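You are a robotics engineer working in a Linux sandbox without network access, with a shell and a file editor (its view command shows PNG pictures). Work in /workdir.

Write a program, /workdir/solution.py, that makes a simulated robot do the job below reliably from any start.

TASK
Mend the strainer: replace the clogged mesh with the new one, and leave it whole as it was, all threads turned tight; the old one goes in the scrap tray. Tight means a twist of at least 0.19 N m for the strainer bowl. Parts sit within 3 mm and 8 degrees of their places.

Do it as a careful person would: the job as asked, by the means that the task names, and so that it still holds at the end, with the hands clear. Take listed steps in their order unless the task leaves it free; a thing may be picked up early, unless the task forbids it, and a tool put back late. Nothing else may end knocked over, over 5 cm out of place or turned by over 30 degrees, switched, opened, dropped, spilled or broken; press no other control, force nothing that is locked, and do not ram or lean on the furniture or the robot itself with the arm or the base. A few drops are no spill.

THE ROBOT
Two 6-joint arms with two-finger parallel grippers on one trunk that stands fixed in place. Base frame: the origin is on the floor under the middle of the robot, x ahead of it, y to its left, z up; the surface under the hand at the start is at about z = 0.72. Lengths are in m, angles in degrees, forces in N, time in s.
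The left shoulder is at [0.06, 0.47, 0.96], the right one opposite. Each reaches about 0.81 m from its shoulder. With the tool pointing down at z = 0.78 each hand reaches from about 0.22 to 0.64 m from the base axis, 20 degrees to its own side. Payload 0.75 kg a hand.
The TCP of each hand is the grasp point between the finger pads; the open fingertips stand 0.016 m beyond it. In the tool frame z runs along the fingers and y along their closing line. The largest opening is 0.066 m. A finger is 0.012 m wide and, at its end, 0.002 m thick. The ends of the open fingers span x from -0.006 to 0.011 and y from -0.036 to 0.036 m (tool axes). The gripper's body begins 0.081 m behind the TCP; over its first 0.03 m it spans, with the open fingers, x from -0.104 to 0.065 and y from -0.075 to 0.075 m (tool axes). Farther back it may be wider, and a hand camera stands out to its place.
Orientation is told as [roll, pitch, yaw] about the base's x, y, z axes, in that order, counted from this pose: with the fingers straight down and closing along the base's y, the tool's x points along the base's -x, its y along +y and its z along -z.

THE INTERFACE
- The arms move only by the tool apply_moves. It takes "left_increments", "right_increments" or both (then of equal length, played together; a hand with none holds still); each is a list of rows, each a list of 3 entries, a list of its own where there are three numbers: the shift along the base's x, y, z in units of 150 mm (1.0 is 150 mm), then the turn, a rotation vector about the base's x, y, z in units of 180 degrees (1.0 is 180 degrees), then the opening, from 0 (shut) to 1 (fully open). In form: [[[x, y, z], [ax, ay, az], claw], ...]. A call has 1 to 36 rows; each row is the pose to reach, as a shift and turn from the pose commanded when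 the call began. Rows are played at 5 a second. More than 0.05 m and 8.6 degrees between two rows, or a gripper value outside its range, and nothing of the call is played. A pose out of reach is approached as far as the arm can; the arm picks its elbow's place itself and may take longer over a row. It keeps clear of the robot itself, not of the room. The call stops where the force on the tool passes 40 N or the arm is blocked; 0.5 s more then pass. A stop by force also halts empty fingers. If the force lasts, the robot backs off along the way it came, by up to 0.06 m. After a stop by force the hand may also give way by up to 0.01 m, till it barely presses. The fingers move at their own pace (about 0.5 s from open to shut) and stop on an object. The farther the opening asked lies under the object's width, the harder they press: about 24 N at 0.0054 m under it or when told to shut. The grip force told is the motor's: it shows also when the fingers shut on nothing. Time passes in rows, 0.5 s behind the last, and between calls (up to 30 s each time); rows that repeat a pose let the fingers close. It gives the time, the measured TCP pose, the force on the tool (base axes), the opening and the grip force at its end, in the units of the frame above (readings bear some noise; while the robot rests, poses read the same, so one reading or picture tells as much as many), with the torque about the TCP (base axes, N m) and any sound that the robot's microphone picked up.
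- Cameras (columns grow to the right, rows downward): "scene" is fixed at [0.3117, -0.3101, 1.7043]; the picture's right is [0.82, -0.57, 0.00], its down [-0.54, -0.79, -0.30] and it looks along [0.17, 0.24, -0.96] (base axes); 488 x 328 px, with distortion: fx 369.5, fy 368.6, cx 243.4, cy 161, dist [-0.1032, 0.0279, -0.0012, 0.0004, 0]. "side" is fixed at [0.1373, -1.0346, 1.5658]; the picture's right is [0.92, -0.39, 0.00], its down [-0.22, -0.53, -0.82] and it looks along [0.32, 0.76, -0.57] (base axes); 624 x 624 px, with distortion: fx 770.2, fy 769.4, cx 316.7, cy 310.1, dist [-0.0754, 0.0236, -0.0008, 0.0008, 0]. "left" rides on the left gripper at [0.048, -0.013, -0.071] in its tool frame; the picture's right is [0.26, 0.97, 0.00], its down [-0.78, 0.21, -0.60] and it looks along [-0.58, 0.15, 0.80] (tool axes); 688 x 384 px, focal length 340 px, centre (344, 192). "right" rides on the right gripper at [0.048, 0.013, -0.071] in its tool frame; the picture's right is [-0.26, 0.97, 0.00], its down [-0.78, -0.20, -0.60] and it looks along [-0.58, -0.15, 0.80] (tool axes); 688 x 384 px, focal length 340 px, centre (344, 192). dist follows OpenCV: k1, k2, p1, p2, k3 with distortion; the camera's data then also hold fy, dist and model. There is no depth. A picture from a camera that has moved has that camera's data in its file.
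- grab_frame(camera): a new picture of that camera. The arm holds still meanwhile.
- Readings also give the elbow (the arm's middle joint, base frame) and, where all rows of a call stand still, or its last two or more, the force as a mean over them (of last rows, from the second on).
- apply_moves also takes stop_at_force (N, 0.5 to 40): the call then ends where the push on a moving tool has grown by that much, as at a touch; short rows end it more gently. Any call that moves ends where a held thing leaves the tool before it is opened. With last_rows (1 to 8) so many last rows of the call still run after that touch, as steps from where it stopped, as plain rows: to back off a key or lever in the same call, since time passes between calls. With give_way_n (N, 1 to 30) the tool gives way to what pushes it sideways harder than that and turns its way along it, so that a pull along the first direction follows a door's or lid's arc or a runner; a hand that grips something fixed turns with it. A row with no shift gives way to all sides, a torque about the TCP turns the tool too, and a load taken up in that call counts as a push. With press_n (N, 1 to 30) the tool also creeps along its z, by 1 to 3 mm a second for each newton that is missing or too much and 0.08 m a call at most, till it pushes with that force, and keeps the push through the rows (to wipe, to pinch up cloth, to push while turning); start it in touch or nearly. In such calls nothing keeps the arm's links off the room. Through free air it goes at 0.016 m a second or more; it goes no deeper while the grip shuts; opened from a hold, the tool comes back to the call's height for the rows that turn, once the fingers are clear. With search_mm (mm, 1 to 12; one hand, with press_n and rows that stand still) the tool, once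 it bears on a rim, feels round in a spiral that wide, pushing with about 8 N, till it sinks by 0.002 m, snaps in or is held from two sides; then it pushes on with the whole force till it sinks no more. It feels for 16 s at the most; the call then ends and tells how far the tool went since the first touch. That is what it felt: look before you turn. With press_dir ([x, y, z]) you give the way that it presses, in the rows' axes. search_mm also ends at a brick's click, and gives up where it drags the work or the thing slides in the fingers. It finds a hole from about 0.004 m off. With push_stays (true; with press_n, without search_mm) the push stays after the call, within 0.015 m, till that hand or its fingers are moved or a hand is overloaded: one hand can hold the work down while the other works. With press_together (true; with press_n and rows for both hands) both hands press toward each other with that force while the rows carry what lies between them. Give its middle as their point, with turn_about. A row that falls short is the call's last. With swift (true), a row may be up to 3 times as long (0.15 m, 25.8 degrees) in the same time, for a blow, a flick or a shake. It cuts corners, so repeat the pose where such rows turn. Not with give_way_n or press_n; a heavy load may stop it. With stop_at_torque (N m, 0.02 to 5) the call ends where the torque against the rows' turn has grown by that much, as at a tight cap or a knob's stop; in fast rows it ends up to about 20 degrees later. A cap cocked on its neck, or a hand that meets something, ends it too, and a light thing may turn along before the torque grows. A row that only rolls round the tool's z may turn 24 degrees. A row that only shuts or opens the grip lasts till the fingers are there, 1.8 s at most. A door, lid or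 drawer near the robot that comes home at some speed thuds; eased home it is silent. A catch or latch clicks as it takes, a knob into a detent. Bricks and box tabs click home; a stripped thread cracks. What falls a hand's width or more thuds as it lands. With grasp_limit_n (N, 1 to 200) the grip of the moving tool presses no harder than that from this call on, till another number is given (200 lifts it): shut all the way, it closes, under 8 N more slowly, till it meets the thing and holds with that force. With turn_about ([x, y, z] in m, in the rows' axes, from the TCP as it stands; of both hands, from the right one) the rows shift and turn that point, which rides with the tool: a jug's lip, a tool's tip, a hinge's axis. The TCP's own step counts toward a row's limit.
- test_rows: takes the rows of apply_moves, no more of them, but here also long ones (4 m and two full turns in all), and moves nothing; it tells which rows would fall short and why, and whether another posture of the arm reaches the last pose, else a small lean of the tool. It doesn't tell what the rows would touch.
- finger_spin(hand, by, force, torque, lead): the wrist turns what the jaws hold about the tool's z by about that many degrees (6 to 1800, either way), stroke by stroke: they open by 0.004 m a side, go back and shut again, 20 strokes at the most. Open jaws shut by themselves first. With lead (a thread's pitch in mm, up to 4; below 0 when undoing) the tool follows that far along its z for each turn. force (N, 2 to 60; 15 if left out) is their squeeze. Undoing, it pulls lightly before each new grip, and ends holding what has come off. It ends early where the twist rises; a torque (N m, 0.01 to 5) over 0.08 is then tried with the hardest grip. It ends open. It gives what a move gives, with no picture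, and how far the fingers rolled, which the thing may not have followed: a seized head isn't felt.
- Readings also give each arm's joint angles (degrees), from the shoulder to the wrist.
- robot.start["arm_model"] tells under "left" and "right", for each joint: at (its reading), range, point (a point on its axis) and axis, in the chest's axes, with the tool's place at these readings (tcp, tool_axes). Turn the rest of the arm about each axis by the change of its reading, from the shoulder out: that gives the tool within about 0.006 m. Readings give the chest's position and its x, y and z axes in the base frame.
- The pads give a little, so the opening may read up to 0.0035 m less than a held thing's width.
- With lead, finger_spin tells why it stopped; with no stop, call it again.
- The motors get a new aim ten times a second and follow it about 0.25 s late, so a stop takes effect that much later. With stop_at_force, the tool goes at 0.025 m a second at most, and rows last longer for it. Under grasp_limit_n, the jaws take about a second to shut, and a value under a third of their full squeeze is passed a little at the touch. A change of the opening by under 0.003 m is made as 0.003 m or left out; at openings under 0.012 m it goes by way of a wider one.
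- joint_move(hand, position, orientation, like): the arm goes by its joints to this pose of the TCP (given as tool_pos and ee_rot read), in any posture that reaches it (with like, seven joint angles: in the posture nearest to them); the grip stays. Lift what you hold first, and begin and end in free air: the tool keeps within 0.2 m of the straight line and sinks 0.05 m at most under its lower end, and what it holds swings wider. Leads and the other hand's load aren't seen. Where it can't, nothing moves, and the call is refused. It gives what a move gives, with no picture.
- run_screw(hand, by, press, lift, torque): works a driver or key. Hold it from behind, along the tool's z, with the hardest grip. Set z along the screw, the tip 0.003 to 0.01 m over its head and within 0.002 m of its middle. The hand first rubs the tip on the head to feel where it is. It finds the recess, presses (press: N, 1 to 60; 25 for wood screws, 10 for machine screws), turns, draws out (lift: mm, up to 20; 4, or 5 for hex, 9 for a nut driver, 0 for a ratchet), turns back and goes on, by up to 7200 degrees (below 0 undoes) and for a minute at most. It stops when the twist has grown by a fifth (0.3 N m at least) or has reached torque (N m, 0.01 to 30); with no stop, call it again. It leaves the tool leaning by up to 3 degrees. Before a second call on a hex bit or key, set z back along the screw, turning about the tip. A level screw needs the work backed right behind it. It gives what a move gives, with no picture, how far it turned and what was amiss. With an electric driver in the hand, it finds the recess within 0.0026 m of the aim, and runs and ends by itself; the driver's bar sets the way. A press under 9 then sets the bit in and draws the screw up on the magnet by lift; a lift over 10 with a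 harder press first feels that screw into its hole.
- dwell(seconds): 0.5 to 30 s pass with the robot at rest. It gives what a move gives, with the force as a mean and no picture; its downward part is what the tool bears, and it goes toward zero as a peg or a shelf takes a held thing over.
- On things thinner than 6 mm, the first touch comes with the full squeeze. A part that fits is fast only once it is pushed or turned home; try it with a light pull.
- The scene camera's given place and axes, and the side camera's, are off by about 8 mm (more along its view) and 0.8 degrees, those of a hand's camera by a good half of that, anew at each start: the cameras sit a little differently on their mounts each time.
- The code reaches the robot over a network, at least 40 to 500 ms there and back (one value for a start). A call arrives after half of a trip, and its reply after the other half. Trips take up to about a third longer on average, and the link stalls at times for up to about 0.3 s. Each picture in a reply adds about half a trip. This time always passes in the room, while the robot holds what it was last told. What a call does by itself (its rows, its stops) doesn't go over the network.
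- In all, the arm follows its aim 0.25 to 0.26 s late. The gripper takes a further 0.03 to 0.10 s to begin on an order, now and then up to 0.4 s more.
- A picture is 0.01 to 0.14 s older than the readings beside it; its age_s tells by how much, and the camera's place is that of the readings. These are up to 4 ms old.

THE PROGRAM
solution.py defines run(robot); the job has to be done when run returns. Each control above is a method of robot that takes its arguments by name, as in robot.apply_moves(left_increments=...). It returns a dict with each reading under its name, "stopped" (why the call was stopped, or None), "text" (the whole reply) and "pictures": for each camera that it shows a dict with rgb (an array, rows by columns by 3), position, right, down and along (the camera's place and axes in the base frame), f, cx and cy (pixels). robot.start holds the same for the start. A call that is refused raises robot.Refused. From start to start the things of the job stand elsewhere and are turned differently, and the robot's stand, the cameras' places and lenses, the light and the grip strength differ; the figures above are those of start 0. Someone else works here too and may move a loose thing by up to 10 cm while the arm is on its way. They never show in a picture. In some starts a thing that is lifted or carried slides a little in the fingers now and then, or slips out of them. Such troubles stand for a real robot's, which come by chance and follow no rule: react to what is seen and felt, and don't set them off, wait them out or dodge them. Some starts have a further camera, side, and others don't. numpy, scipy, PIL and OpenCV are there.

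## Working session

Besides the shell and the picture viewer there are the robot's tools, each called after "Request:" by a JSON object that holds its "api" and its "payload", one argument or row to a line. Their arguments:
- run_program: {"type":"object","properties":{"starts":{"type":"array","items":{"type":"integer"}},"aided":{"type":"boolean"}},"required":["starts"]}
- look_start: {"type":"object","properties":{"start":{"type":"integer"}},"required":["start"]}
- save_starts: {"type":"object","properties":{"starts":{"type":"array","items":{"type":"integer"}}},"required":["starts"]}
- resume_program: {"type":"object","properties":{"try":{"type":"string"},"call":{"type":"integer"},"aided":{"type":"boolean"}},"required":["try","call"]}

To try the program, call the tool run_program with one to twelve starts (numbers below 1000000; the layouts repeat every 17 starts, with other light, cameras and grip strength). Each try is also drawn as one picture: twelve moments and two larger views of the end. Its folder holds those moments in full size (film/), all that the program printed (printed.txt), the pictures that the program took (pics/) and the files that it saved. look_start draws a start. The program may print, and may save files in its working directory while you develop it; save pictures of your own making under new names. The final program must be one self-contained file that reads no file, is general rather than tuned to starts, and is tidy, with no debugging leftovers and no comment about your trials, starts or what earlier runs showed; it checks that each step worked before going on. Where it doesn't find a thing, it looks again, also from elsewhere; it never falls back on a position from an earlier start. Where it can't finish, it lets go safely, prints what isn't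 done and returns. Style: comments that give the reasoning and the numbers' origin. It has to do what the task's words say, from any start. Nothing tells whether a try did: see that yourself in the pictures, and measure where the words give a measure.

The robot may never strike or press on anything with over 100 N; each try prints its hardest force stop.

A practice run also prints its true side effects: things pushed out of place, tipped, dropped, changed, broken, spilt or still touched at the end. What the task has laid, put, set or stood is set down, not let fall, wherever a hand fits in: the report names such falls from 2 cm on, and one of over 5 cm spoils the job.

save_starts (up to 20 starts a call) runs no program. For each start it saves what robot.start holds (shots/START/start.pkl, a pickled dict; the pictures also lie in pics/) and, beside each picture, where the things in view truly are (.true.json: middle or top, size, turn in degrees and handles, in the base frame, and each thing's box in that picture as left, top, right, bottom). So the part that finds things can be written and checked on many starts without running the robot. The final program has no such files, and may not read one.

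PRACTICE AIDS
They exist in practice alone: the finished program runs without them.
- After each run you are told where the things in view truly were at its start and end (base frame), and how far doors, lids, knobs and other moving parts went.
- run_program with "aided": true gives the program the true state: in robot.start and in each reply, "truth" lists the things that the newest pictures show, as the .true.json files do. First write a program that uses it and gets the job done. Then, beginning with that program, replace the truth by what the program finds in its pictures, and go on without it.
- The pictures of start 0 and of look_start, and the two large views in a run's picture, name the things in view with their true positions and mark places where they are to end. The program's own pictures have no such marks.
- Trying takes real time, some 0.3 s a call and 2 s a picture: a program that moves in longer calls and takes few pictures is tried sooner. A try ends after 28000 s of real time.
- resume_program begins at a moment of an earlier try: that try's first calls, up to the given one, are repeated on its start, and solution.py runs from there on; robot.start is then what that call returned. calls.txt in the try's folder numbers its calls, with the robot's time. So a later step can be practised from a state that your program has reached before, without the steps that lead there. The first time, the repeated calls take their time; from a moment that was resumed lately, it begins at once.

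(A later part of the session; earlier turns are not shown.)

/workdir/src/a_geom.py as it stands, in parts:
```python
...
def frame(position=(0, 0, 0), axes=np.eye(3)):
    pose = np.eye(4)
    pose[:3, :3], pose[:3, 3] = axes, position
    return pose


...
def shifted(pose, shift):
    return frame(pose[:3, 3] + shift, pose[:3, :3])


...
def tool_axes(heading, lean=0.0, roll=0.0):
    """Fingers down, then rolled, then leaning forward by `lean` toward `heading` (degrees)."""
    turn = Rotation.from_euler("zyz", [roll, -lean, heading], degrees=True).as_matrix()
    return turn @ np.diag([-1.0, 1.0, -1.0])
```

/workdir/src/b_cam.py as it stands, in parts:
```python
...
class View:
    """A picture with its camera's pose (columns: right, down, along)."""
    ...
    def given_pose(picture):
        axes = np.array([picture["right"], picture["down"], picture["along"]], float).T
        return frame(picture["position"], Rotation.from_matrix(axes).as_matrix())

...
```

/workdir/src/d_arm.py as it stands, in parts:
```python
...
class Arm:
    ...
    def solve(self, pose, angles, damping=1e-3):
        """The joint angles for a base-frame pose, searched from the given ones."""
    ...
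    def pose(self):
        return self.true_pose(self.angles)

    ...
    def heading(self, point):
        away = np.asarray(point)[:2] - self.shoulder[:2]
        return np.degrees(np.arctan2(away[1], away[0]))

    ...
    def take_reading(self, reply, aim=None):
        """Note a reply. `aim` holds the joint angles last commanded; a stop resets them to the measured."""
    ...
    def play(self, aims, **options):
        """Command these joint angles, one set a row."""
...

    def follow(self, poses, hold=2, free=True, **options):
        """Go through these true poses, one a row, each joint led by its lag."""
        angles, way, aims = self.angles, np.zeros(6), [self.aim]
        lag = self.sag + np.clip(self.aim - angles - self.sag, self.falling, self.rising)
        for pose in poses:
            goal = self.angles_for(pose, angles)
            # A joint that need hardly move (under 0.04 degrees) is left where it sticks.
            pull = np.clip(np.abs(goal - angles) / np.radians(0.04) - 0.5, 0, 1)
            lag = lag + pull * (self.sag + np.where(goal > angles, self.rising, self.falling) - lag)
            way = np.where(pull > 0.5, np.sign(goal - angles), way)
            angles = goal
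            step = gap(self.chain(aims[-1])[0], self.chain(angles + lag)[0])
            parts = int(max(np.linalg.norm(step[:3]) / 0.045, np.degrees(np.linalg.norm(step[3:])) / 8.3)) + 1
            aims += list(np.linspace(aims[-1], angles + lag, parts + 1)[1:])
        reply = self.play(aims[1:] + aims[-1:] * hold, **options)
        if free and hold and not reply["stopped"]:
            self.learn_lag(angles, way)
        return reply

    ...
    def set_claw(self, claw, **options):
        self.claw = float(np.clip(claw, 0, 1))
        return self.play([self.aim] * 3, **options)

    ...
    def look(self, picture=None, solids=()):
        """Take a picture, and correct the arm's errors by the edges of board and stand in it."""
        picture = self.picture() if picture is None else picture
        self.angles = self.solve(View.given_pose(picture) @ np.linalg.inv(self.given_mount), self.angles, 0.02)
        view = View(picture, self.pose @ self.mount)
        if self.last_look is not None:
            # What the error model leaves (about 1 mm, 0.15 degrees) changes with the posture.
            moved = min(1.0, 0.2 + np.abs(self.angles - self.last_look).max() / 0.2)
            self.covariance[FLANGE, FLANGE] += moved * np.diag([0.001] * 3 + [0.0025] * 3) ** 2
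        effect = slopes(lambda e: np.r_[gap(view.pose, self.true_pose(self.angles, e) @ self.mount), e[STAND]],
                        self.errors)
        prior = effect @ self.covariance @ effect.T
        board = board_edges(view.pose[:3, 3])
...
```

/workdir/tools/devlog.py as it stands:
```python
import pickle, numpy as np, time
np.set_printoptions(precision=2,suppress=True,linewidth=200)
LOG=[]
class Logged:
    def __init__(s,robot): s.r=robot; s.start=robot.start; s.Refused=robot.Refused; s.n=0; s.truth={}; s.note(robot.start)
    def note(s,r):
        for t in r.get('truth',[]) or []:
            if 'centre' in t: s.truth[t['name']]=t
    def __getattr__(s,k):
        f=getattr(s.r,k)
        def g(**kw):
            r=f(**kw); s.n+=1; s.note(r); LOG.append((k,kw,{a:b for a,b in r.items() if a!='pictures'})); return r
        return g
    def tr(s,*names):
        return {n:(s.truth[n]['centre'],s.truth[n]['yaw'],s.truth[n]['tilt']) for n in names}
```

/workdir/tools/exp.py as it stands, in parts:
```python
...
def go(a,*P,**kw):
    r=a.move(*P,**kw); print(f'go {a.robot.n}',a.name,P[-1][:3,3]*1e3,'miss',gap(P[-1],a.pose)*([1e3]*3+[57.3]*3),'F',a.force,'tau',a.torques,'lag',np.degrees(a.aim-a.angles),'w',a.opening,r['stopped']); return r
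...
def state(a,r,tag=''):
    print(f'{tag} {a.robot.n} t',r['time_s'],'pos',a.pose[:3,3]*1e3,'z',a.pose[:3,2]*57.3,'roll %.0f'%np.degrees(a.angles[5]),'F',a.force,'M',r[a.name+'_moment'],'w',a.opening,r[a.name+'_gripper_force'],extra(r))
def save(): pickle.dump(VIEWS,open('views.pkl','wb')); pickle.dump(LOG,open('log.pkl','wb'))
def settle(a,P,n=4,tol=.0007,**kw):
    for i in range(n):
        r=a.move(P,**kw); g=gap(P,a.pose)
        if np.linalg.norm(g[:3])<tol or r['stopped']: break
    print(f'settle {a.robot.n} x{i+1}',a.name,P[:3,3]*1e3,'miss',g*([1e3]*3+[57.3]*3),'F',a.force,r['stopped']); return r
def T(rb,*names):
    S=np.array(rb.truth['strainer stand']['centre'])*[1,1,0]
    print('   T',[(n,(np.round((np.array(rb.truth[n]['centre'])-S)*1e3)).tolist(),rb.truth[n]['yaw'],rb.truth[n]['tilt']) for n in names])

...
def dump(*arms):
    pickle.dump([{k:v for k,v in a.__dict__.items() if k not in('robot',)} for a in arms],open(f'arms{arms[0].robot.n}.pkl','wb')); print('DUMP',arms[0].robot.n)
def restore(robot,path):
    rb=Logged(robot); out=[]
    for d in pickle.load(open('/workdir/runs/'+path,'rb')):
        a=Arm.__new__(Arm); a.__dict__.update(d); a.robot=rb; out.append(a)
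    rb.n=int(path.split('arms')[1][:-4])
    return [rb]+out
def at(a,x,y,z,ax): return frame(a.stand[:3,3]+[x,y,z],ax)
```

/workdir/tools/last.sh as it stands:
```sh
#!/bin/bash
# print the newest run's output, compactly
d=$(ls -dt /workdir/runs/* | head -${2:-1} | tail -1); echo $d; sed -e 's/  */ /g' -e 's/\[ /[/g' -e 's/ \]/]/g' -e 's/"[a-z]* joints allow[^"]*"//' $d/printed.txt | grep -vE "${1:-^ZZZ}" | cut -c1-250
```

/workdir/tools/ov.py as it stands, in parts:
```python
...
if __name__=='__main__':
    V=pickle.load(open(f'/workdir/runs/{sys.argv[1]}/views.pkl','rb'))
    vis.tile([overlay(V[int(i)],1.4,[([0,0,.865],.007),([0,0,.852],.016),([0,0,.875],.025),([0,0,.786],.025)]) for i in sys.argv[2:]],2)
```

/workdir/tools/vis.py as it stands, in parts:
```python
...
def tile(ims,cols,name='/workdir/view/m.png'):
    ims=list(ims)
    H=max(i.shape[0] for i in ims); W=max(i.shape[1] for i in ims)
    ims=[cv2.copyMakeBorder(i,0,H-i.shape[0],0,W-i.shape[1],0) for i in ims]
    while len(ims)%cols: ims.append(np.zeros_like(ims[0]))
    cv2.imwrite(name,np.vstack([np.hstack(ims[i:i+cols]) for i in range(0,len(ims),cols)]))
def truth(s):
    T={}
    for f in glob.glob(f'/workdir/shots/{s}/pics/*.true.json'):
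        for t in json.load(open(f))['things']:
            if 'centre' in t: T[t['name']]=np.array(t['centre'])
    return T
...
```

Request:
{"api": "resume_program", "payload": {
  "try": "014_start3",
  "call": 62,
  "aided": true
}}

```text
start 3: the program ran to its end; ended at 150 s after 6 calls; force stops 0; side effects: strainer bowl is still touched; picture: runs/015_start3/film.png
truly, at the start (base frame, m): new mesh middle [0.495, 0.131, 0.765], turned -26.0 degrees; mesh plug middle [0.413, -0.13, 0.852], turned -90.0 degrees; strainer bowl middle [0.413, -0.13, 0.831], turned -90.0 degrees; clogged mesh middle [0.413, -0.13, 0.815], turned -90.0 degrees; scrap tray top [0.483, -0.38, 0.736], turned -90.0 degrees; strainer stand middle [0.413, -0.13, 0.765], turned -90.0 degrees; scrap tray middle [0.483, -0.38, 0.744], turned -90.0 degrees; strainer kit board middle [0.453, -0.13, 0.732], turned -90.0 degrees
truly, at the end (base frame, m): new mesh middle [0.495, 0.131, 0.765], turned -26.0 degrees; mesh plug middle [0.413, -0.13, 0.852], turned -90.0 degrees; strainer bowl middle [0.414, -0.129, 0.909], turned 31.0 degrees; clogged mesh middle [0.413, -0.13, 0.815], turned -90.0 degrees; scrap tray top [0.483, -0.38, 0.736], turned -90.0 degrees; strainer stand middle [0.413, -0.13, 0.765], turned -90.0 degrees; strainer kit board middle [0.453, -0.13, 0.732], turned -90.0 degrees; scrap tray middle [0.483, -0.38, 0.744], turned -90.0 degrees; blue thermometer middle [0.548, 0.374, 0.743], turned -90.0 degrees; leaflet middle [0.765, -0.152, 0.853], turned -88.0 degrees; air vent middle [0.61, 0.374, 0.762], turned -90.0 degrees; red thermometer middle [0.548, 0.446, 0.743], turned -90.0 degrees; square parts block middle [0.579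, 0.41, 0.733], turned -90.0 degrees; air vent middle [0.61, 0.446, 0.762], turned -90.0 degrees
 63 t 145.2 pos [ -0.8   -0.68 956.17] z [  0.16   0.06 -57.3 ] roll 2 F [-0.58 -0.51 -5.41] M [0.1, -0.1, 0.07] w 0.0483 30.3 []
  look#0 call 64  right hits 123 / 146 stand [-0.25 -0.77  0.3 ] change [ 0.13  0.32  1.13  0.1  -0.15 -0.02] sd [1.31 1.55 0.42]
   T [('strainer bowl', [1.0, 0.0, 907.0], 30.0, 1)]
 65 t 147.4 pos [ -0.66  -0.36 957.3 ] z [  0.31   0.16 -57.3 ] roll 2 F [-0.58 -0.51 -5.41] M [0.14, -0.12, 0.06] w 0.0483 29.8 []
  look#1 call 66  right hits 122 / 144 stand [-0.28 -0.7   0.29] change [-0.03  0.21  1.35  0.04 -0.07  0.  ] sd [1.29 1.53 0.42]
   T [('strainer bowl', [1.0, 0.0, 908.0], 30.0, 1)]
 67 t 149.5 pos [ -0.69  -0.15 958.65] z [  0.38   0.21 -57.3 ] roll 2 F [-0.58 -0.51 -5.41] M [0.13, -0.1, -0.03] w 0.0483 29.9 []
  look#2 call 68  right hits 121 / 142 stand [-0.31 -0.62  0.27] change [ 0.08  0.35  0.98  0.09 -0.12 -0.  ] sd [1.27 1.52 0.42]
   T [('strainer bowl', [1.0, 1.0, 909.0], 31.0, 1)]
```

```bash
cd /workdir; python3 - <<'EOF'
s=open('src/d_arm.py').read()
s=s.replace('''        reply = self.play(aims[1:] + aims[-1:] * hold, **options)
        if free and hold and not reply["stopped"]:''','''        # A joint under load creeps on (0.5 mm a second), so the last row takes the lead off again.
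        rest = [angles + self.sag + (self.rising + self.falling) / 2] if relax else []
        reply = self.play(aims[1:] + aims[-1:] * hold + rest, **options)
        if free and not reply["stopped"]:''')
s=s.replace("def follow(self, poses, hold=2, free=True, **options)","def follow(self, poses, hold=3, free=True, relax=True, **options)")
s=s.replace('''        self.angles = self.solve(View.given_pose(picture) @ np.linalg.inv(self.given_mount), self.angles, 0.02)
''','')
open('src/d_arm.py','w').write(s)
EOF
cat > solution.py <<'EOF'
import sys; sys.path.insert(0,'/workdir/tools')
from exp import *
def run(robot):
  try:
    rb,L,R=restore(robot,'014_start3/arms62.pkl')
    R.take_reading(rb.dwell(seconds=.5),R.aim); look(R,tag='held bowl')
    H=R.heading([0,0]); ax=tool_axes(H)
    hang=R.pose[2,3]-(rb.truth['strainer bowl']['centre'][2]-.0445)
    B=np.array([-.06,-.28]); bx=tool_axes(R.heading(B))
    go(R,frame([0,0,.89+hang],ax),frame([*B,.89+hang],bx)); look(R); T(rb,'strainer bowl')
    go(R,frame([*B,.745+hang],bx)); look(R); T(rb,'strainer bowl')
    hang=R.pose[2,3]-(rb.truth['strainer bowl']['centre'][2]-.0445)
    go(R,frame([*B,.730+hang],bx),pace=.003,free=False); look(R); T(rb,'strainer bowl')
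    R.set_claw(1); look(R); go(R,frame([*B,.87],bx)); look(R); T(rb,'strainer bowl')
    go(R,frame([*B,.93],bx),at(R,0,0,.93,ax)); look(R)
    settle(R,at(R,0,0,.895,ax)); look(R)
    settle(R,at(R,-.002*np.cos(np.radians(H))*-1,.002*np.sin(np.radians(H)),.870,ax)); look(R); dump(L,R)
    r=R.set_claw(0); state(R,r,'grip'); look(R); T(rb,'mesh plug','clogged mesh')
    P=R.pose
    for dz in (.003,.006,.012,.025):
        go(R,shifted(P,UP*dz),pace=.002,free=False); look(R); T(rb,'mesh plug','clogged mesh')
    dump(L,R)
  finally: save()
EOF
```

```text
(no output)
```

Request:
{"api": "resume_program", "payload": {
  "try": "014_start3",
  "call": 62,
  "aided": true
}}

```text
start 3: the program ran to its end; ended at 190 s after 31 calls; force stops 0; side effects: strainer plug is still touched; picture: runs/016_start3/film.png
truly, at the start (base frame, m): new mesh middle [0.495, 0.131, 0.765], turned -26.0 degrees; mesh plug middle [0.413, -0.13, 0.852], turned -90.0 degrees; strainer bowl middle [0.413, -0.13, 0.831], turned -90.0 degrees; clogged mesh middle [0.413, -0.13, 0.815], turned -90.0 degrees; scrap tray top [0.483, -0.38, 0.736], turned -90.0 degrees; strainer stand middle [0.413, -0.13, 0.765], turned -90.0 degrees; scrap tray middle [0.483, -0.38, 0.744], turned -90.0 degrees; strainer kit board middle [0.453, -0.13, 0.732], turned -90.0 degrees
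truly, at the end (base frame, m): new mesh middle [0.495, 0.131, 0.765], turned -26.0 degrees; mesh plug middle [0.414, -0.128, 0.876], turned -90.0 degrees; strainer bowl middle [0.352, -0.41, 0.776], turned -2.0 degrees; clogged mesh middle [0.413, -0.129, 0.815], turned -90.0 degrees; scrap tray top [0.483, -0.38, 0.736], turned -90.0 degrees; strainer stand middle [0.413, -0.13, 0.765], turned -90.0 degrees; strainer kit board middle [0.453, -0.13, 0.732], turned -90.0 degrees; scrap tray middle [0.483, -0.38, 0.744], turned -90.0 degrees; leaflet middle [0.765, -0.152, 0.853], turned -88.0 degrees; blue thermometer middle [0.548, 0.374, 0.743], turned -90.0 degrees; air vent middle [0.61, 0.374, 0.762], turned -90.0 degrees; red thermometer middle [0.548, 0.446, 0.743], turned -90.0 degrees; square parts block middle [0.579, 0.41, 0.733], turned -90.0 degrees; air vent middle [0.61, 0.446, 0.762], turned -90.0 degrees
26   0.58 895.  ] miss [-0.28  0.18 -0.21 -0.04 -0.1  -0.25] F [-3.4 -3.5 -1.2] None
  look#7 call 78  right hits 129 / 149 stand [-0.27  0.54  0.27] change [ 0.13  0.1  -0.01 -0.    0.09 -0.03] sd [0.75 0.85 0.33]
settle 82 x4 right [  1.17   1.93 870.  ] miss [ 0.4   0.55  0.1   0.13 -0.15  0.06] F [3.1 3.4 0. ] None
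  look#8 call 83  right hits 123 / 144 stand [-0.27  0.46  0.28] change [ 0.32 -0.07 -0.09 -0.07  0.02 -0.07] sd [0.66 0.84 0.27]
DUMP 83
grip 84 t 178.9 pos [  1.89   2.5  870.01] z [  0.13   0.06 -57.3 ] roll 2 F [3.5  3.69 0.35] M [-0.16, 0.17, 0.01] w 0.0137 29.7 ["right joints allow a turn about the tool's z of: [170.0, -170.0]"]
  look#9 call 85  right hits 77 / 90 stand [-0.27  0.46  0.28] change [-0.01  0.12  0.03  0.   -0.01 -0.  ] sd [0.64 0.85 0.25]
   T [('mesh plug', [0.0, 0.0, 853.0], -90.0, 0), ('clogged mesh', [0.0, 0.0, 815.0], -90.0, 0)]
go 86 right [  1.89   2.63 873.04] miss [ 1.21  2.2   1.55  0.35 -0.21 -0.08] F [5.  5.6 0.4] tau [-0.22 -0.65  0.88] lag [ 0.02 -1.56 -0.14 -0.09  0.04 -0.01] w 0.0137 None
  look#10 call 87  right hits 75 / 88 stand [-0.27  0.46  0.28] change [ 0.05 -0.14 -0.28 -0.03  0.04  0.01] sd [0.64 0.86 0.26]
   T [('mesh plug', [2.0, 3.0, 857.0], -90.0, 1), ('clogged mesh', [1.0, 1.0, 815.0], -90.0, 2)]
go 88 right [  1.89   2.63 876.04] miss [ 0.73  0.57 -1.78  0.05 -0.03  0.03] F [ 4.1  4.8 -0.3] tau [-0.25 -0.86  0.56] lag [ 0.08 -1.74 -0.5   0.01  0.24  0.13] w 0.0137 None
  look#11 call 89  right hits 74 / 88 stand [-0.26  0.46  0.28] change [ 0.27  0.07  0.2  -0.01 -0.04 -0.03] sd [0.64 0.86 0.26]
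   T [('mesh plug', [1.0, 1.0, 857.0], -90.0, 0), ('clogged mesh', [1.0, 1.0, 815.0], -90.0, 1)]
go 90 right [  1.89   2.63 882.04] miss [ 0.66  0.86 -1.8  -0.03  0.02 -0.05] F [ 3.2  2.5 -2.6] tau [ 0.24 -1.78 -0.34] lag [ 0.04 -1.83 -0.35  0.02  0.09  0.  ] w 0.0137 None
  look#12 call 91  right hits 75 / 92 stand [-0.26  0.44  0.28] change [-0.76 -0.06  0.03  0.    0.08 -0.04] sd [0.65 0.88 0.28]
   T [('mesh plug', [0.0, 1.0, 863.0], -90.0, 0), ('clogged mesh', [0.0, 1.0, 815.0], -90.0, 0)]
go 92 right [  1.89   2.63 895.04] miss [ 0.62  1.14 -1.2   0.06  0.05 -0.1 ] F [-1.2  0.  -1.6] tau [-0.42 -0.69 -0.53] lag [ 0.05 -1.79 -0.3  -0.06  0.04 -0.01] w 0.0137 None
  look#13 call 93  right hits 75 / 90 stand [-0.26  0.43  0.29] change [ 0.28  0.03  0.13  0.   -0.09  0.05] sd [0.69 0.9  0.31]
   T [('mesh plug', [1.0, 2.0, 876.0], -90.0, 0), ('clogged mesh', [0.0, 1.0, 815.0], -90.0, 0)]
DUMP 93
```

```bash
cd /workdir; tools/last.sh "look#" | head -18
```

```text
/workdir/runs/016_start3
go 65 right [-60. -280. 985.53] miss [-1.63 -0.3 3.82 0.15 -0.75 0.16] F [0. -1.2 -2.] tau [0.35 -0.53 -0.6] lag [0.07 -0.4 -0.55 -0.01 0.05 0.27] w 0.0483 None
 T [('strainer bowl', [-63.0, -278.0, 939.0], -2.0, 1)]
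go 67 right [-60. -280. 840.53] miss [0.03 0.47 0.19 -0.08 0.14 -0.1] F [-1.7 0.7 -2.1] tau [-0.33 -0.52 -0.76] lag [-0.06 -1.25 -0.24 0.03 -0.22 -0.08] w 0.0483 None
 T [('strainer bowl', [-61.0, -280.0, 792.0], -2.0, 1)]
go 69 right [-60. -280. 824.3] miss [0.01 -0.91 2.24 -0.15 -0.17 -0.01] F [-3.7 -1.3 5.] tau [0.13 1.78 0.15] lag [0.11 -0.77 -0.32 0.24 -0.32 0.02] w 0.0483 None
 T [('strainer bowl', [-61.0, -280.0, 777.0], -2.0, 1)]
go 73 right [-60. -280. 870.] miss [0.73 0.44 4. 0.08 -0.73 0.09] F [-1.2 -0.6 -0.1] tau [0.09 0.12 -0.26] lag [-0.04 -0.42 -0.34 0.07 -0.06 0.1] w 0.0661 None
 T [('strainer bowl', [-61.0, -280.0, 776.0], -2.0, 0)]
go 75 right [-0.26 0.73 930.] miss [0.94 -0.28 -0.87 -0.12 0.02 -0.05] F [2.8 2.7 1.] tau [0.03 -0.16 0.53] lag [0.1 -1.24 -0.18 0.06 -0.13 0.16] w 0.0661 None
settle 77 x1 right [-0.26 0.58 895.] miss [-0.28 0.18 -0.21 -0.04 -0.1 -0.25] F [-3.4 -3.5 -1.2] None
settle 82 x4 right [1.17 1.93 870.] miss [0.4 0.55 0.1 0.13 -0.15 0.06] F [3.1 3.4 0.] None
DUMP 83
grip 84 t 178.9 pos [1.89 2.5 870.01] z [0.13 0.06 -57.3] roll 2 F [3.5 3.69 0.35] M [-0.16, 0.17, 0.01] w 0.0137 29.7 []
 T [('mesh plug', [0.0, 0.0, 853.0], -90.0, 0), ('clogged mesh', [0.0, 0.0, 815.0], -90.0, 0)]
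go 86 right [1.89 2.63 873.04] miss [1.21 2.2 1.55 0.35 -0.21 -0.08] F [5. 5.6 0.4] tau [-0.22 -0.65 0.88] lag [0.02 -1.56 -0.14 -0.09 0.04 -0.01] w 0.0137 None
 T [('mesh plug', [2.0, 3.0, 857.0], -90.0, 1), ('clogged mesh', [1.0, 1.0, 815.0], -90.0, 2)]
go 88 right [1.89 2.63 876.04] miss [0.73 0.57 -1.78 0.05 -0.03 0.03] F [4.1 4.8 -0.3] tau [-0.25 -0.86 0.56] lag [0.08 -1.74 -0.5 0.01 0.24 0.13] w 0.0137 None
```

```bash
cd /workdir; cat > tools/vw.py <<'EOF'
import sys; sys.path.insert(0,'/workdir/tools')
from vis import *
V=pickle.load(open(f'/workdir/runs/{sys.argv[1]}/views.pkl','rb')); sc=float(sys.argv[2]); cols=int(sys.argv[3])
ims=[]
for i in sys.argv[4:]:
    im=cv2.resize(V[int(i)]['picture']['rgb'][:,:,::-1],None,fx=sc,fy=sc,interpolation=cv2.INTER_CUBIC if sc>=1 else cv2.INTER_AREA); cv2.putText(im,i,(5,20),0,.6,(0,255,255),2); ims.append(im)
tile(ims,cols)
EOF
python3 tools/vw.py 016_start3 1.2 2 0 3 5 8 9 13
```

```text
(no output)
```

View /workdir/view/m.png

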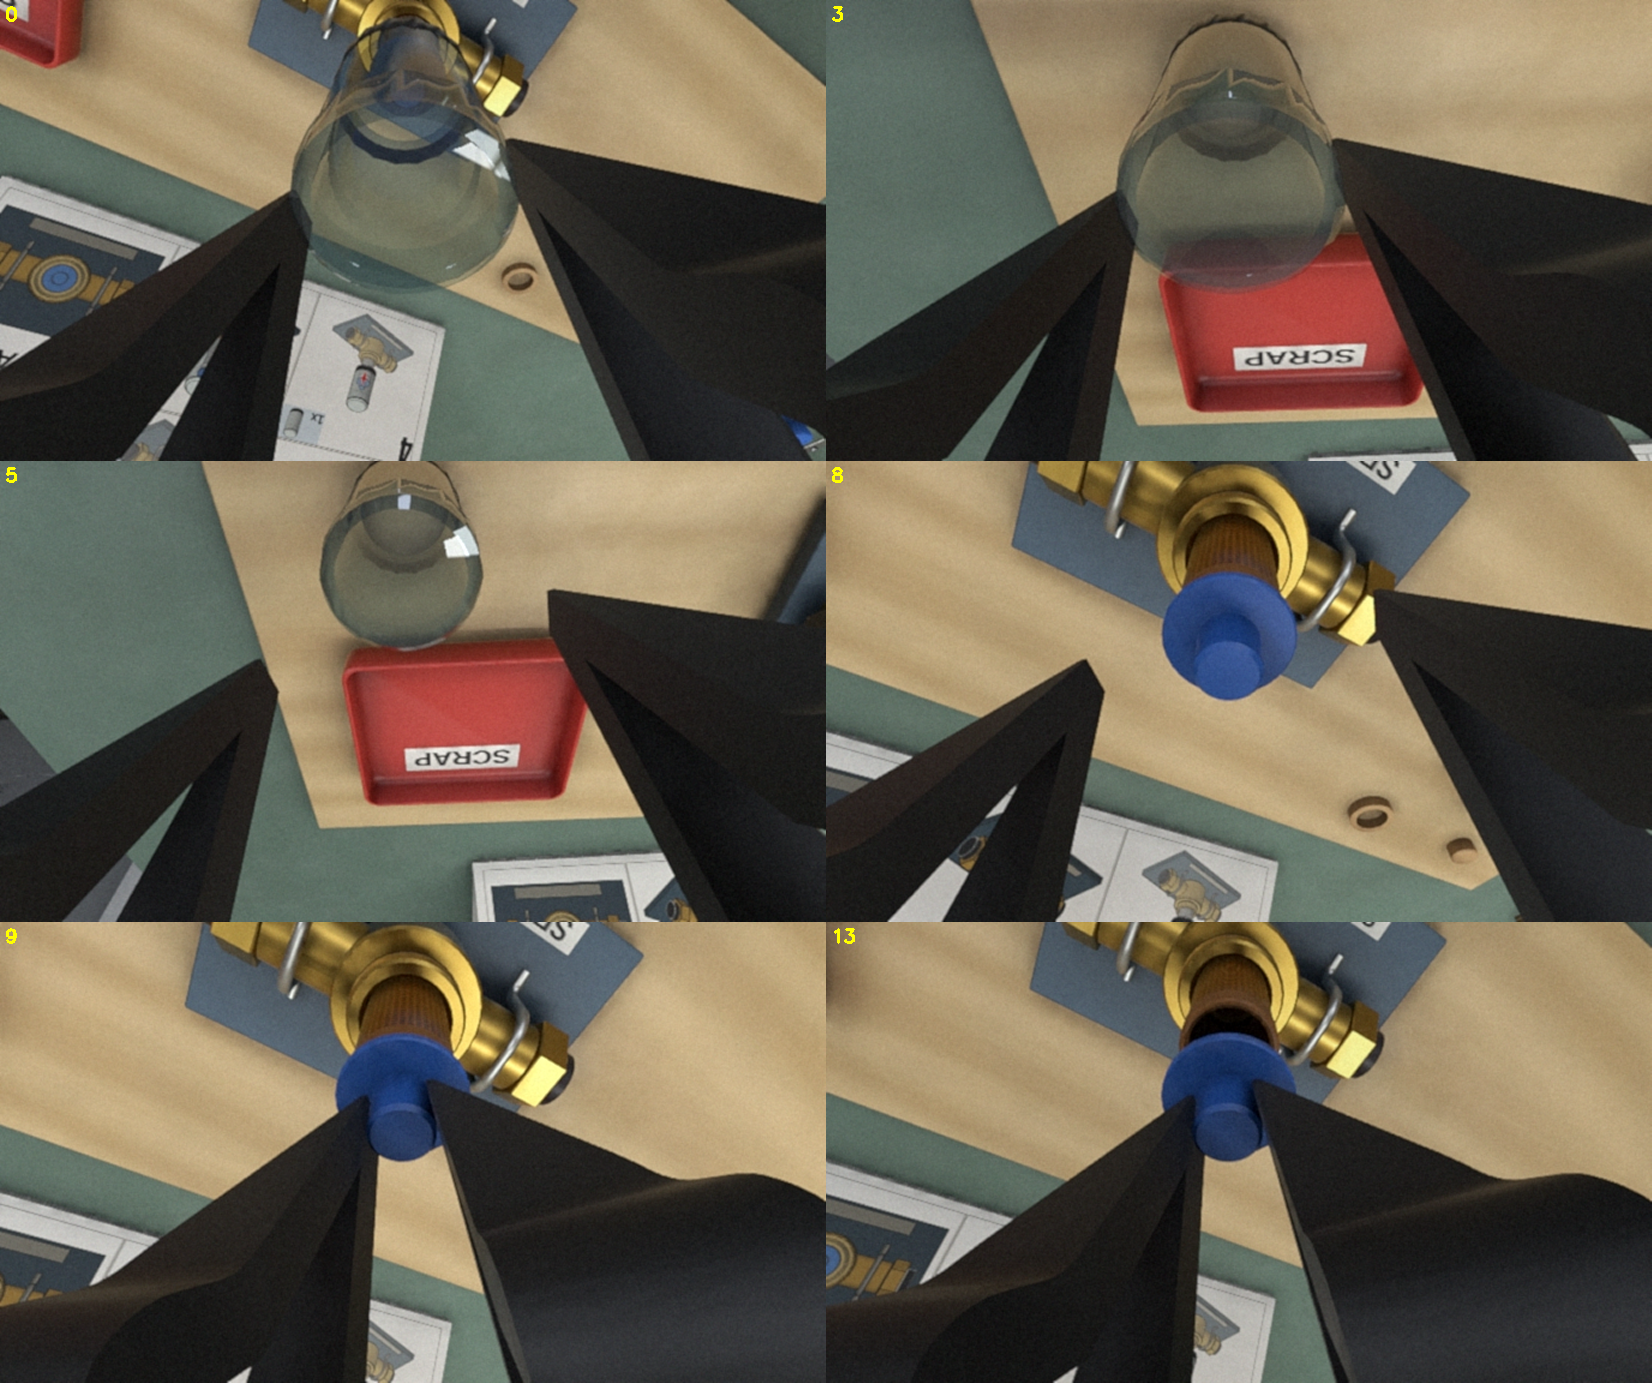

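```bash
cd /workdir; sed -i 's/rest = \[angles + self.sag + (self.rising + self.falling) \/ 2\] if relax else \[\]/rest = [angles + self.sag + (self.rising + self.falling) \/ 2] * 2 if relax else []/' src/d_arm.py
cat > solution.py <<'EOF'
import sys; sys.path.insert(0,'/workdir/tools')
from exp import *
def run(robot):
  try:
    rb,L,R=restore(robot,'016_start3/arms93.pkl')
    H=R.heading([0,0]); ax=tool_axes(H); c,s=np.cos(np.radians(H)),np.sin(np.radians(H))
    x0,y0=1.9e-3,2.1e-3
    for d in (0,1.5,3,4.5):
        o=np.array([-s,c])*d*1e-3
        settle(R,at(R,x0+o[0],y0+o[1],.882,ax),n=3); look(R); T(rb,'mesh plug')
        go(R,at(R,x0+o[0],y0+o[1],.869,ax),pace=.0015,free=False); look(R); T(rb,'mesh plug','clogged mesh')
        go(R,at(R,x0+o[0],y0+o[1],.884,ax),pace=.003,free=False)
    B=np.array([-.06,-.17]); bx=tool_axes(R.heading(B))
    go(R,frame([0,0,.90],ax),frame([*B,.90],bx),frame([*B,.78],bx)); look(R)
    go(R,frame([*B,.761],bx),pace=.003,free=False); R.set_claw(1); look(R); T(rb,'mesh plug')
    go(R,frame([*B,.80],bx)); look(R,tag='plug')
    go(R,frame([*B,.90],bx),at(R,0,0,.89,ax)); look(R,tag='old mesh')
    settle(R,at(R,.0014,.0014,.84,ax),pace=.01); look(R)
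    r=R.set_claw(0,grasp_limit_n=15); state(R,r,'grip'); look(R); T(rb,'clogged mesh'); dump(L,R)
    for d in (0,1.5,3,4.5):
        o=np.array([-s,c])*d*1e-3
        go(R,at(R,.0014,.0014,.864,ax),pace=.003,free=False)
        settle(R,at(R,.0014+o[0],.0014+o[1],.860,ax),n=3); look(R); T(rb,'clogged mesh')
        go(R,at(R,.0014+o[0],.0014+o[1],.840,ax),pace=.0015,free=False); look(R); T(rb,'clogged mesh')
    go(R,at(R,.0014,.0014,.89,ax),pace=.003,free=False); look(R); dump(L,R)
  finally: save()
EOF
```

```text
(no output)
```

Request:
{"api": "resume_program", "payload": {
  "try": "016_start3",
  "call": 93,
  "aided": true
}}

```text
start 3: the program ran to its end; ended at 321 s after 66 calls; force stops 0; side effects: strainer mesh old is still touched; picture: runs/017_start3/film.png
truly, at the start (base frame, m): new mesh middle [0.495, 0.131, 0.765], turned -26.0 degrees; mesh plug middle [0.413, -0.13, 0.852], turned -90.0 degrees; strainer bowl middle [0.413, -0.13, 0.831], turned -90.0 degrees; clogged mesh middle [0.413, -0.13, 0.815], turned -90.0 degrees; scrap tray top [0.483, -0.38, 0.736], turned -90.0 degrees; strainer stand middle [0.413, -0.13, 0.765], turned -90.0 degrees; scrap tray middle [0.483, -0.38, 0.744], turned -90.0 degrees; strainer kit board middle [0.453, -0.13, 0.732], turned -90.0 degrees
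truly, at the end (base frame, m): new mesh middle [0.495, 0.131, 0.765], turned -26.0 degrees; mesh plug middle [0.351, -0.301, 0.744], turned -103.0 degrees; strainer bowl middle [0.352, -0.41, 0.776], turned -2.0 degrees; clogged mesh middle [0.41, -0.133, 0.869], turned -90.0 degrees; scrap tray top [0.483, -0.38, 0.736], turned -90.0 degrees; strainer stand middle [0.413, -0.13, 0.765], turned -90.0 degrees; strainer kit board middle [0.453, -0.13, 0.732], turned -90.0 degrees; scrap tray middle [0.483, -0.38, 0.744], turned -90.0 degrees; leaflet middle [0.765, -0.152, 0.853], turned -88.0 degrees; blue thermometer middle [0.548, 0.374, 0.743], turned -90.0 degrees; air vent middle [0.61, 0.374, 0.762], turned -90.0 degrees; red thermometer middle [0.548, 0.446, 0.743], turned -90.0 degrees; square parts block middle [0.579, 0.41, 0.733], turned -90.0 degrees; air vent middle [0.61, 0.446, 0.762], turned -90.0 degrees
its 84 / 101 stand [-0.27  0.34  0.3 ] change [-0.01 -0.02  0.14  0.01 -0.03  0.01] sd [0.51 0.78 0.24]
   T [('clogged mesh', [-1.0, 1.0, 833.0], -91.0, 0)]
go 142 right [  0.09   2.82 840.  ] miss [ 0.93 -0.    2.16  0.07 -0.17 -0.18] F [-2.6 -2.7 -0.3] tau [ 0.03  0.15 -0.55] lag [-0.   -1.11 -0.5   0.15 -0.07 -0.23] w 0.0274 None
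  look#17 call 143  right hits 79 / 95 stand [-0.27  0.33  0.3 ] change [ 0.27  0.12 -0.03 -0.02  0.03  0.03] sd [0.47 0.76 0.21]
   T [('clogged mesh', [0.0, 2.0, 815.0], -91.0, 1)]
go 144 right [  1.13   1.73 864.  ] miss [ 0.42  0.55 -2.07 -0.05  0.17 -0.02] F [ 4.1  4.4 -0.3] tau [-0.11 -0.76  0.59] lag [-0.02 -1.68 -0.37 -0.02  0.04 -0.02] w 0.0274 None
settle 147 x3 right [ -0.95   3.89 860.  ] miss [-0.12 -0.07 -0.27  0.01 -0.03  0.06] F [ 3.4  3.2 -0.1] None
  look#18 call 148  right hits 84 / 103 stand [-0.26  0.33  0.3 ] change [-0.23  0.1   0.16  0.02 -0.02 -0.01] sd [0.5  0.78 0.24]
   T [('clogged mesh', [-2.0, 2.0, 833.0], -91.0, 1)]
go 149 right [ -0.94   3.89 840.  ] miss [ 2.88  2.31 12.88  0.97 -0.96  0.04] F [-2.9 -2.7  7.1] tau [-0.08  3.88  1.48] lag [ 0.08 -0.12 -0.15  0.02 -0.24  0.05] w 0.0277 None
  look#19 call 150  right hits 79 / 94 stand [-0.25  0.33  0.3 ] change [-0.05 -0.03 -0.    0.02 -0.04 -0.04] sd [0.49 0.77 0.23]
   T [('clogged mesh', [0.0, 4.0, 831.0], -91.0, 3)]
go 151 right [  1.15   1.73 864.  ] miss [ 0.72  0.11 -0.51  0.05 -0.1  -0.06] F [ 0.  -1.4 -1.9] tau [ 0.49 -0.84 -0.64] lag [ 0.06 -1.46 -0.51  0.07  0.21 -0.09] w 0.0277 None
settle 154 x3 right [ -1.97   4.97 860.  ] miss [ 0.72  0.25  0.39 -0.02 -0.02  0.12] F [-0.8 -1.7 -0.9] None
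  look#20 call 155  right hits 83 / 104 stand [-0.25  0.32  0.3 ] change [-0.   -0.29 -0.21 -0.03 -0.    0.02] sd [0.51 0.78 0.25]
   T [('clogged mesh', [-4.0, 2.0, 839.0], -91.0, 5)]
go 156 right [ -1.97   4.96 840.  ] miss [ 3.76  1.72 10.76  0.81 -1.    0.13] F [3.2 2.6 7.1] tau [0.22 3.16 2.44] lag [ 0.08 -0.29 -0.02  0.16 -0.12  0.13] w 0.0277 None
  look#21 call 157  right hits 79 / 93 stand [-0.24  0.32  0.3 ] change [ 0.22 -0.03  0.07  0.01 -0.04 -0.04] sd [0.49 0.77 0.23]
   T [('clogged mesh', [-1.0, 3.0, 831.0], -91.0, 9)]
go 158 right [  1.16   1.72 890.  ] miss [-0.57 -1.37 -2.34 -0.35  0.05  0.2 ] F [-4.1 -3.5 -1.8] tau [-0.21 -0.21 -1.02] lag [-0.05 -1.36 -0.78  0.24  0.16  0.05] w 0.0277 None
  look#22 call 159  right hits 79 / 113 stand [-0.24  0.3   0.3 ] change [-0.35  0.31  0.27  0.05  0.01  0.08] sd [0.59 0.82 0.3 ]
DUMP 159
```

```bash
cd /workdir; tools/last.sh "look#" | sed 's/ tau.* w / w /' | head -40
```

```text
/workdir/runs/017_start3
settle 96 x3 right [1.64 2.53 882.] miss [-0.69 0.84 1.01 0.19 0.01 -0.14] F [2.4 3.4 0.2] None
 T [('mesh plug', [0.0, 1.0, 865.0], -90.0, 1)]
go 98 right [1.63 2.5 869.] miss [1.36 0.96 1.72 0.27 -0.37 0.07] F [-0.3 -1. -0.9] w 0.0137 None
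 T [('mesh plug', [2.0, 1.0, 853.0], -90.0, 0), ('clogged mesh', [1.0, 1.0, 815.0], -90.0, 1)]
go 100 right [1.64 2.5 884.] miss [0.9 1.08 -0.01 0.13 -0.21 0.08] F [1.9 2.7 0.3] w 0.0137 None
settle 103 x3 right [0.6 3.58 882.] miss [1.04 2.09 3.02 0.34 -0.27 -0.03] F [-2.1 -1.4 -0.8] None
 T [('mesh plug', [0.0, 4.0, 868.0], -90.0, 0)]
go 105 right [0.6 3.58 869.] miss [0.37 0.4 1.22 -0.05 -0.2 0.01] F [0.3 0. -0.6] w 0.0137 None
 T [('mesh plug', [-1.0, 2.0, 853.0], -90.0, 0), ('clogged mesh', [-1.0, 1.0, 815.0], -90.0, 0)]
go 107 right [0.61 3.58 884.] miss [-0.1 -0.31 -2.39 -0.24 0.03 -0.05] F [2.7 2.3 -1.] w 0.0137 None
settle 108 x1 right [-0.43 4.66 882.] miss [0.36 0.3 -0.33 0.11 -0.06 0.13] F [6. 4.8 0.5] None
 T [('mesh plug', [-1.0, 2.0, 864.0], -90.0, 0)]
go 110 right [-0.43 4.65 869.] miss [1.37 0.35 1.52 0.04 -0.11 0.1] F [-1.3 -1.7 0.2] w 0.0137 None
 T [('mesh plug', [-1.0, 3.0, 853.0], -90.0, 0), ('clogged mesh', [-1.0, 2.0, 815.0], -90.0, 1)]
go 112 right [-0.43 4.65 884.] miss [-0.18 -0.8 -2.15 -0.28 0.12 -0.1] F [-1.7 -3. -2.1] w 0.0137 None
settle 113 x1 right [-1.47 5.73 882.] miss [0.47 -0.2 -0.12 -0.08 -0.09 -0.11] F [3. 3.3 0.2] None
 T [('mesh plug', [-2.0, 3.0, 864.0], -90.0, 0)]
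go 115 right [-1.48 5.72 869.] miss [2.35 3.48 8.14 0.9 -0.6 0.1] F [4.9 5.9 8.2] w 0.0137 None
 T [('mesh plug', [-1.0, 7.0, 860.0], -89.0, 2), ('clogged mesh', [0.0, 3.0, 816.0], -90.0, 4)]
go 117 right [-1.48 5.72 884.] miss [-0. 0.61 -0.61 0.12 -0.05 -0.1] F [3.6 3.9 0.] w 0.0137 None
go 118 right [-60. -170. 780.] miss [3. 2.12 1.89 0.18 -0.43 0.08] F [2.3 2.3 -2.6] w 0.0137 None
go 120 right [-60. -170. 761.] miss [0.47 0.18 0.41 -0.04 -0.1 0.19] F [-0.5 -0.3 -0.8] w 0.0137 None
 T [('mesh plug', [-62.0, -171.0, 744.0], -103.0, 0)]
go 123 right [-60. -170. 800.] miss [2.21 1.51 3.32 0.28 -0.36 -0.11] F [0. 1. -0.1] w 0.0657 None
go 125 right [-0.3 0.45 890.] miss [0.13 -0.64 -2.29 -0.12 0.06 0.03] F [-1.8 -2.4 -1.4] w 0.0657 None
settle 130 x4 right [1.06 1.8 840.] miss [-0.05 0.47 -1.16 -0.04 -0.06 0.12] F [5.8 4.7 0.1] None
grip 132 t 265.8 pos [0.9 2.52 838.8] z [-0.13 0.14 -57.3] roll 2 F [1.59 1.68 -0.27] M [-0.01, -0.09, -0.01] w 0.0274 14.5 []
 T [('clogged mesh', [0.0, 0.0, 815.0], -90.0, 0)]
DUMP 133
go 134 right [1.09 1.74 864.] miss [0.07 -0.61 -3.97 -0.28 0.32 -0.1] F [1.1 1.1 -2.1] w 0.0274 None
settle 135 x1 right [1.09 1.74 860.] miss [0.38 0.36 -0.34 -0.08 -0.04 -0.02] F [3.1 2.9 -0.3] None
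 T [('clogged mesh', [1.0, 1.0, 832.0], -91.0, 1)]
go 137 right [1.11 1.74 840.] miss [0.31 0.23 2.25 0.07 -0.22 0.] F [-2.1 -1.5 -0.6] w 0.0274 None
 T [('clogged mesh', [0.0, 1.0, 815.0], -91.0, 0)]
go 139 right [1.12 1.74 864.] miss [-0.15 -0.37 -3.12 -0.25 0.11 0.04] F [2.5 2.7 -0.1] w 0.0274 None
settle 140 x1 right [0.08 2.82 860.] miss [0.1 0.01 -0.49 -0.05 -0.1 -0.08] F [2.4 2.9 0.7] None
 T [('clogged mesh', [-1.0, 1.0, 833.0], -91.0, 0)]
go 142 right [0.09 2.82 840.] miss [0.93 -0. 2.16 0.07 -0.17 -0.18] F [-2.6 -2.7 -0.3] w 0.0274 None
 T [('clogged mesh', [0.0, 2.0, 815.0], -91.0, 1)]
```

```bash
cd /workdir; cat > solution.py <<'EOF'
import sys; sys.path.insert(0,'/workdir/tools')
from exp import *
def run(robot):
  try:
    rb,L,R=restore(robot,'017_start3/arms159.pkl')
    H=R.heading([0,0]); ax=tool_axes(H); c,s=np.cos(np.radians(H)),np.sin(np.radians(H))
    B=np.array([.07,-.25]); bx=tool_axes(R.heading(B))
    go(R,frame([*B,.89],bx),frame([*B,.82],bx)); look(R,tag='mesh over tray')
    go(R,frame([*B,.786],bx),pace=.003,free=False); R.set_claw(1,grasp_limit_n=200); look(R); T(rb,'clogged mesh')
    go(R,frame([*B,.88],bx)); look(R)
    go(R,at(R,0,0,.88,ax),at(R,0,0,.83,ax)); look(R,tag='socket')
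    B=np.array([-.061,-.28]); bx=tool_axes(R.heading(B))
    go(R,at(R,0,0,.90,ax),frame([*B,.90],bx)); look(R); go(R,frame([*B,.85],bx)); look(R); T(rb,'strainer bowl')
    settle(R,frame([*B,.79],bx),pace=.01); look(R); r=R.set_claw(0); state(R,r,'grip'); look(R);T(rb,'strainer bowl')
    go(R,frame([*B,.88],bx)); look(R); T(rb,'strainer bowl')
    go(R,at(R,0,0,.88,ax)); look(R); T(rb,'strainer bowl'); dump(L,R)
    hang=R.pose[2,3]-(rb.truth['strainer bowl']['centre'][2]-.0445)
    for d in (0,1.5,3,4.5):
        o=np.array([-s,c])*d*1e-3
        settle(R,at(R,*o,.803+hang,ax),n=3,pace=.005); look(R); T(rb,'strainer bowl')
        go(R,at(R,*o,.787+hang,ax),pace=.0015,free=False); look(R); T(rb,'strainer bowl')
        go(R,at(R,*o,.806+hang,ax),pace=.003,free=False)
    settle(R,at(R,0,0,.803+hang,ax),n=3,pace=.005); dump(L,R)
  finally: save()
EOF
```

```text
(no output)
```

Request:
{"api": "resume_program", "payload": {
  "try": "017_start3",
  "call": 159,
  "aided": true
}}

```text
start 3: the program ran to its end; ended at 430 s after 55 calls; force stops 0; side effects: strainer bowl is still touched; picture: runs/018_start3/film.png
truly, at the start (base frame, m): new mesh middle [0.495, 0.131, 0.765], turned -26.0 degrees; mesh plug middle [0.413, -0.13, 0.852], turned -90.0 degrees; strainer bowl middle [0.413, -0.13, 0.831], turned -90.0 degrees; clogged mesh middle [0.413, -0.13, 0.815], turned -90.0 degrees; scrap tray top [0.483, -0.38, 0.736], turned -90.0 degrees; strainer stand middle [0.413, -0.13, 0.765], turned -90.0 degrees; scrap tray middle [0.483, -0.38, 0.744], turned -90.0 degrees; strainer kit board middle [0.453, -0.13, 0.732], turned -90.0 degrees
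truly, at the end (base frame, m): new mesh middle [0.495, 0.131, 0.765], turned -26.0 degrees; mesh plug middle [0.351, -0.301, 0.744], turned -103.0 degrees; strainer bowl middle [0.411, -0.13, 0.85], turned 29.0 degrees; clogged mesh middle [0.468, -0.382, 0.769], turned -124.0 degrees; scrap tray top [0.483, -0.38, 0.736], turned -90.0 degrees; strainer stand middle [0.411, -0.131, 0.765], turned -90.0 degrees; strainer kit board middle [0.453, -0.13, 0.732], turned -90.0 degrees; scrap tray middle [0.483, -0.38, 0.744], turned -90.0 degrees; leaflet middle [0.765, -0.152, 0.853], turned -88.0 degrees; blue thermometer middle [0.548, 0.374, 0.743], turned -90.0 degrees; air vent middle [0.61, 0.374, 0.762], turned -90.0 degrees; red thermometer middle [0.548, 0.446, 0.743], turned -90.0 degrees; square parts block middle [0.579, 0.41, 0.733], turned -90.0 degrees; air vent middle [0.61, 0.446, 0.762], turned -90.0 degrees
#12 call 194  right hits 105 / 125 stand [-0.21  0.68  0.31] change [ 0.75  0.35 -0.25 -0.05  0.06  0.08] sd [0.46 0.69 0.24]
   T [('strainer bowl', [1.0, 4.0, 848.0], 30.0, 1)]
go 195 right [ -1.26   1.76 845.51] miss [ 3.6   4.36  9.45  1.08 -1.05  0.11] F [3.4 5.6 6. ] tau [-0.76  2.38  2.41] lag [-0.04 -0.73  0.2  -0.05  0.03  0.03] w 0.0475 None
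  look#13 call 196  right hits 105 / 114 stand [-0.21  0.69  0.31] change [0.06 0.18 0.06 0.01 0.   0.01] sd [0.45 0.69 0.23]
   T [('strainer bowl', [3.0, 7.0, 841.0], 30.0, 4)]
go 197 right [ -1.25   1.77 864.51] miss [ 1.61  1.14  0.62  0.28 -0.42  0.02] F [4.7 5.5 0.6] tau [-0.27 -0.45  0.97] lag [ 0.01 -1.42 -0.38  0.09  0.3  -0.06] w 0.0475 None
settle 200 x3 right [ -2.29   2.85 861.51] miss [ 0.03 -0.23 -0.53 -0.13  0.02 -0.08] F [ 3.   2.8 -1.4] None
  look#14 call 201  right hits 114 / 130 stand [-0.21  0.7   0.31] change [-0.1   0.02 -0.08  0.01  0.01  0.02] sd [0.46 0.7  0.24]
   T [('strainer bowl', [-2.0, 3.0, 847.0], 29.0, 6)]
go 202 right [ -2.29   2.86 845.51] miss [ 1.7  -2.41  4.33 -0.15 -0.27 -0.24] F [-4.6 -6.   2.6] tau [ 0.49  1.95 -0.21] lag [ 0.26 -0.96 -0.29  0.36 -0.48 -0.23] w 0.0475 None
  look#15 call 203  right hits 103 / 126 stand [-0.2   0.71  0.31] change [-0.21 -0.27 -0.17 -0.02  0.01 -0.05] sd [0.43 0.69 0.22]
   T [('strainer bowl', [0.0, 0.0, 837.0], 29.0, 0)]
go 204 right [ -2.28   2.87 864.51] miss [-0.   -0.19  0.03  0.   -0.09 -0.1 ] F [ 2.1  2.9 -1.6] tau [-0.27 -1.16 -0.05] lag [ 0.04 -1.39 -0.41  0.1   0.05 -0.21] w 0.0475 None
settle 207 x3 right [ -3.32   3.95 861.51] miss [-0.27  0.01  2.55  0.14 -0.24  0.08] F [-1.  -1.1 -1. ] None
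  look#16 call 208  right hits 82 / 125 stand [-0.2   0.74  0.31] change [ 1.69  1.49 -0.5   0.01  0.1  -0.01] sd [0.52 0.71 0.28]
   T [('strainer bowl', [-1.0, 5.0, 851.0], 29.0, 1)]
go 209 right [ -3.32   3.98 845.51] miss [ 1.42  1.87  9.18  0.6  -0.54  0.08] F [-1.6 -0.3  6.7] tau [-0.46  3.42  1.68] lag [ 0.01 -0.71  0.1  -0.   -0.51  0.05] w 0.0475 None
  look#17 call 210  right hits 90 / 120 stand [-0.21  0.74  0.31] change [ 0.52 -0.2   0.36  0.05  0.11  0.11] sd [0.48 0.71 0.26]
   T [('strainer bowl', [-1.0, 6.0, 842.0], 29.0, 0)]
go 211 right [ -3.33   3.98 864.51] miss [ 0.73 -0.05 -0.01  0.18 -0.17  0.17] F [ 3.6  3.2 -0.6] tau [ 0.16 -0.79  0.38] lag [ 0.1  -1.49 -0.42  0.04  0.23  0.21] w 0.0475 None
settle 214 x3 right [ -0.21   0.74 861.51] miss [-0.05  0.38  0.67  0.05 -0.03 -0.13] F [-1.  -1.2 -1.8] None
DUMP 214
```

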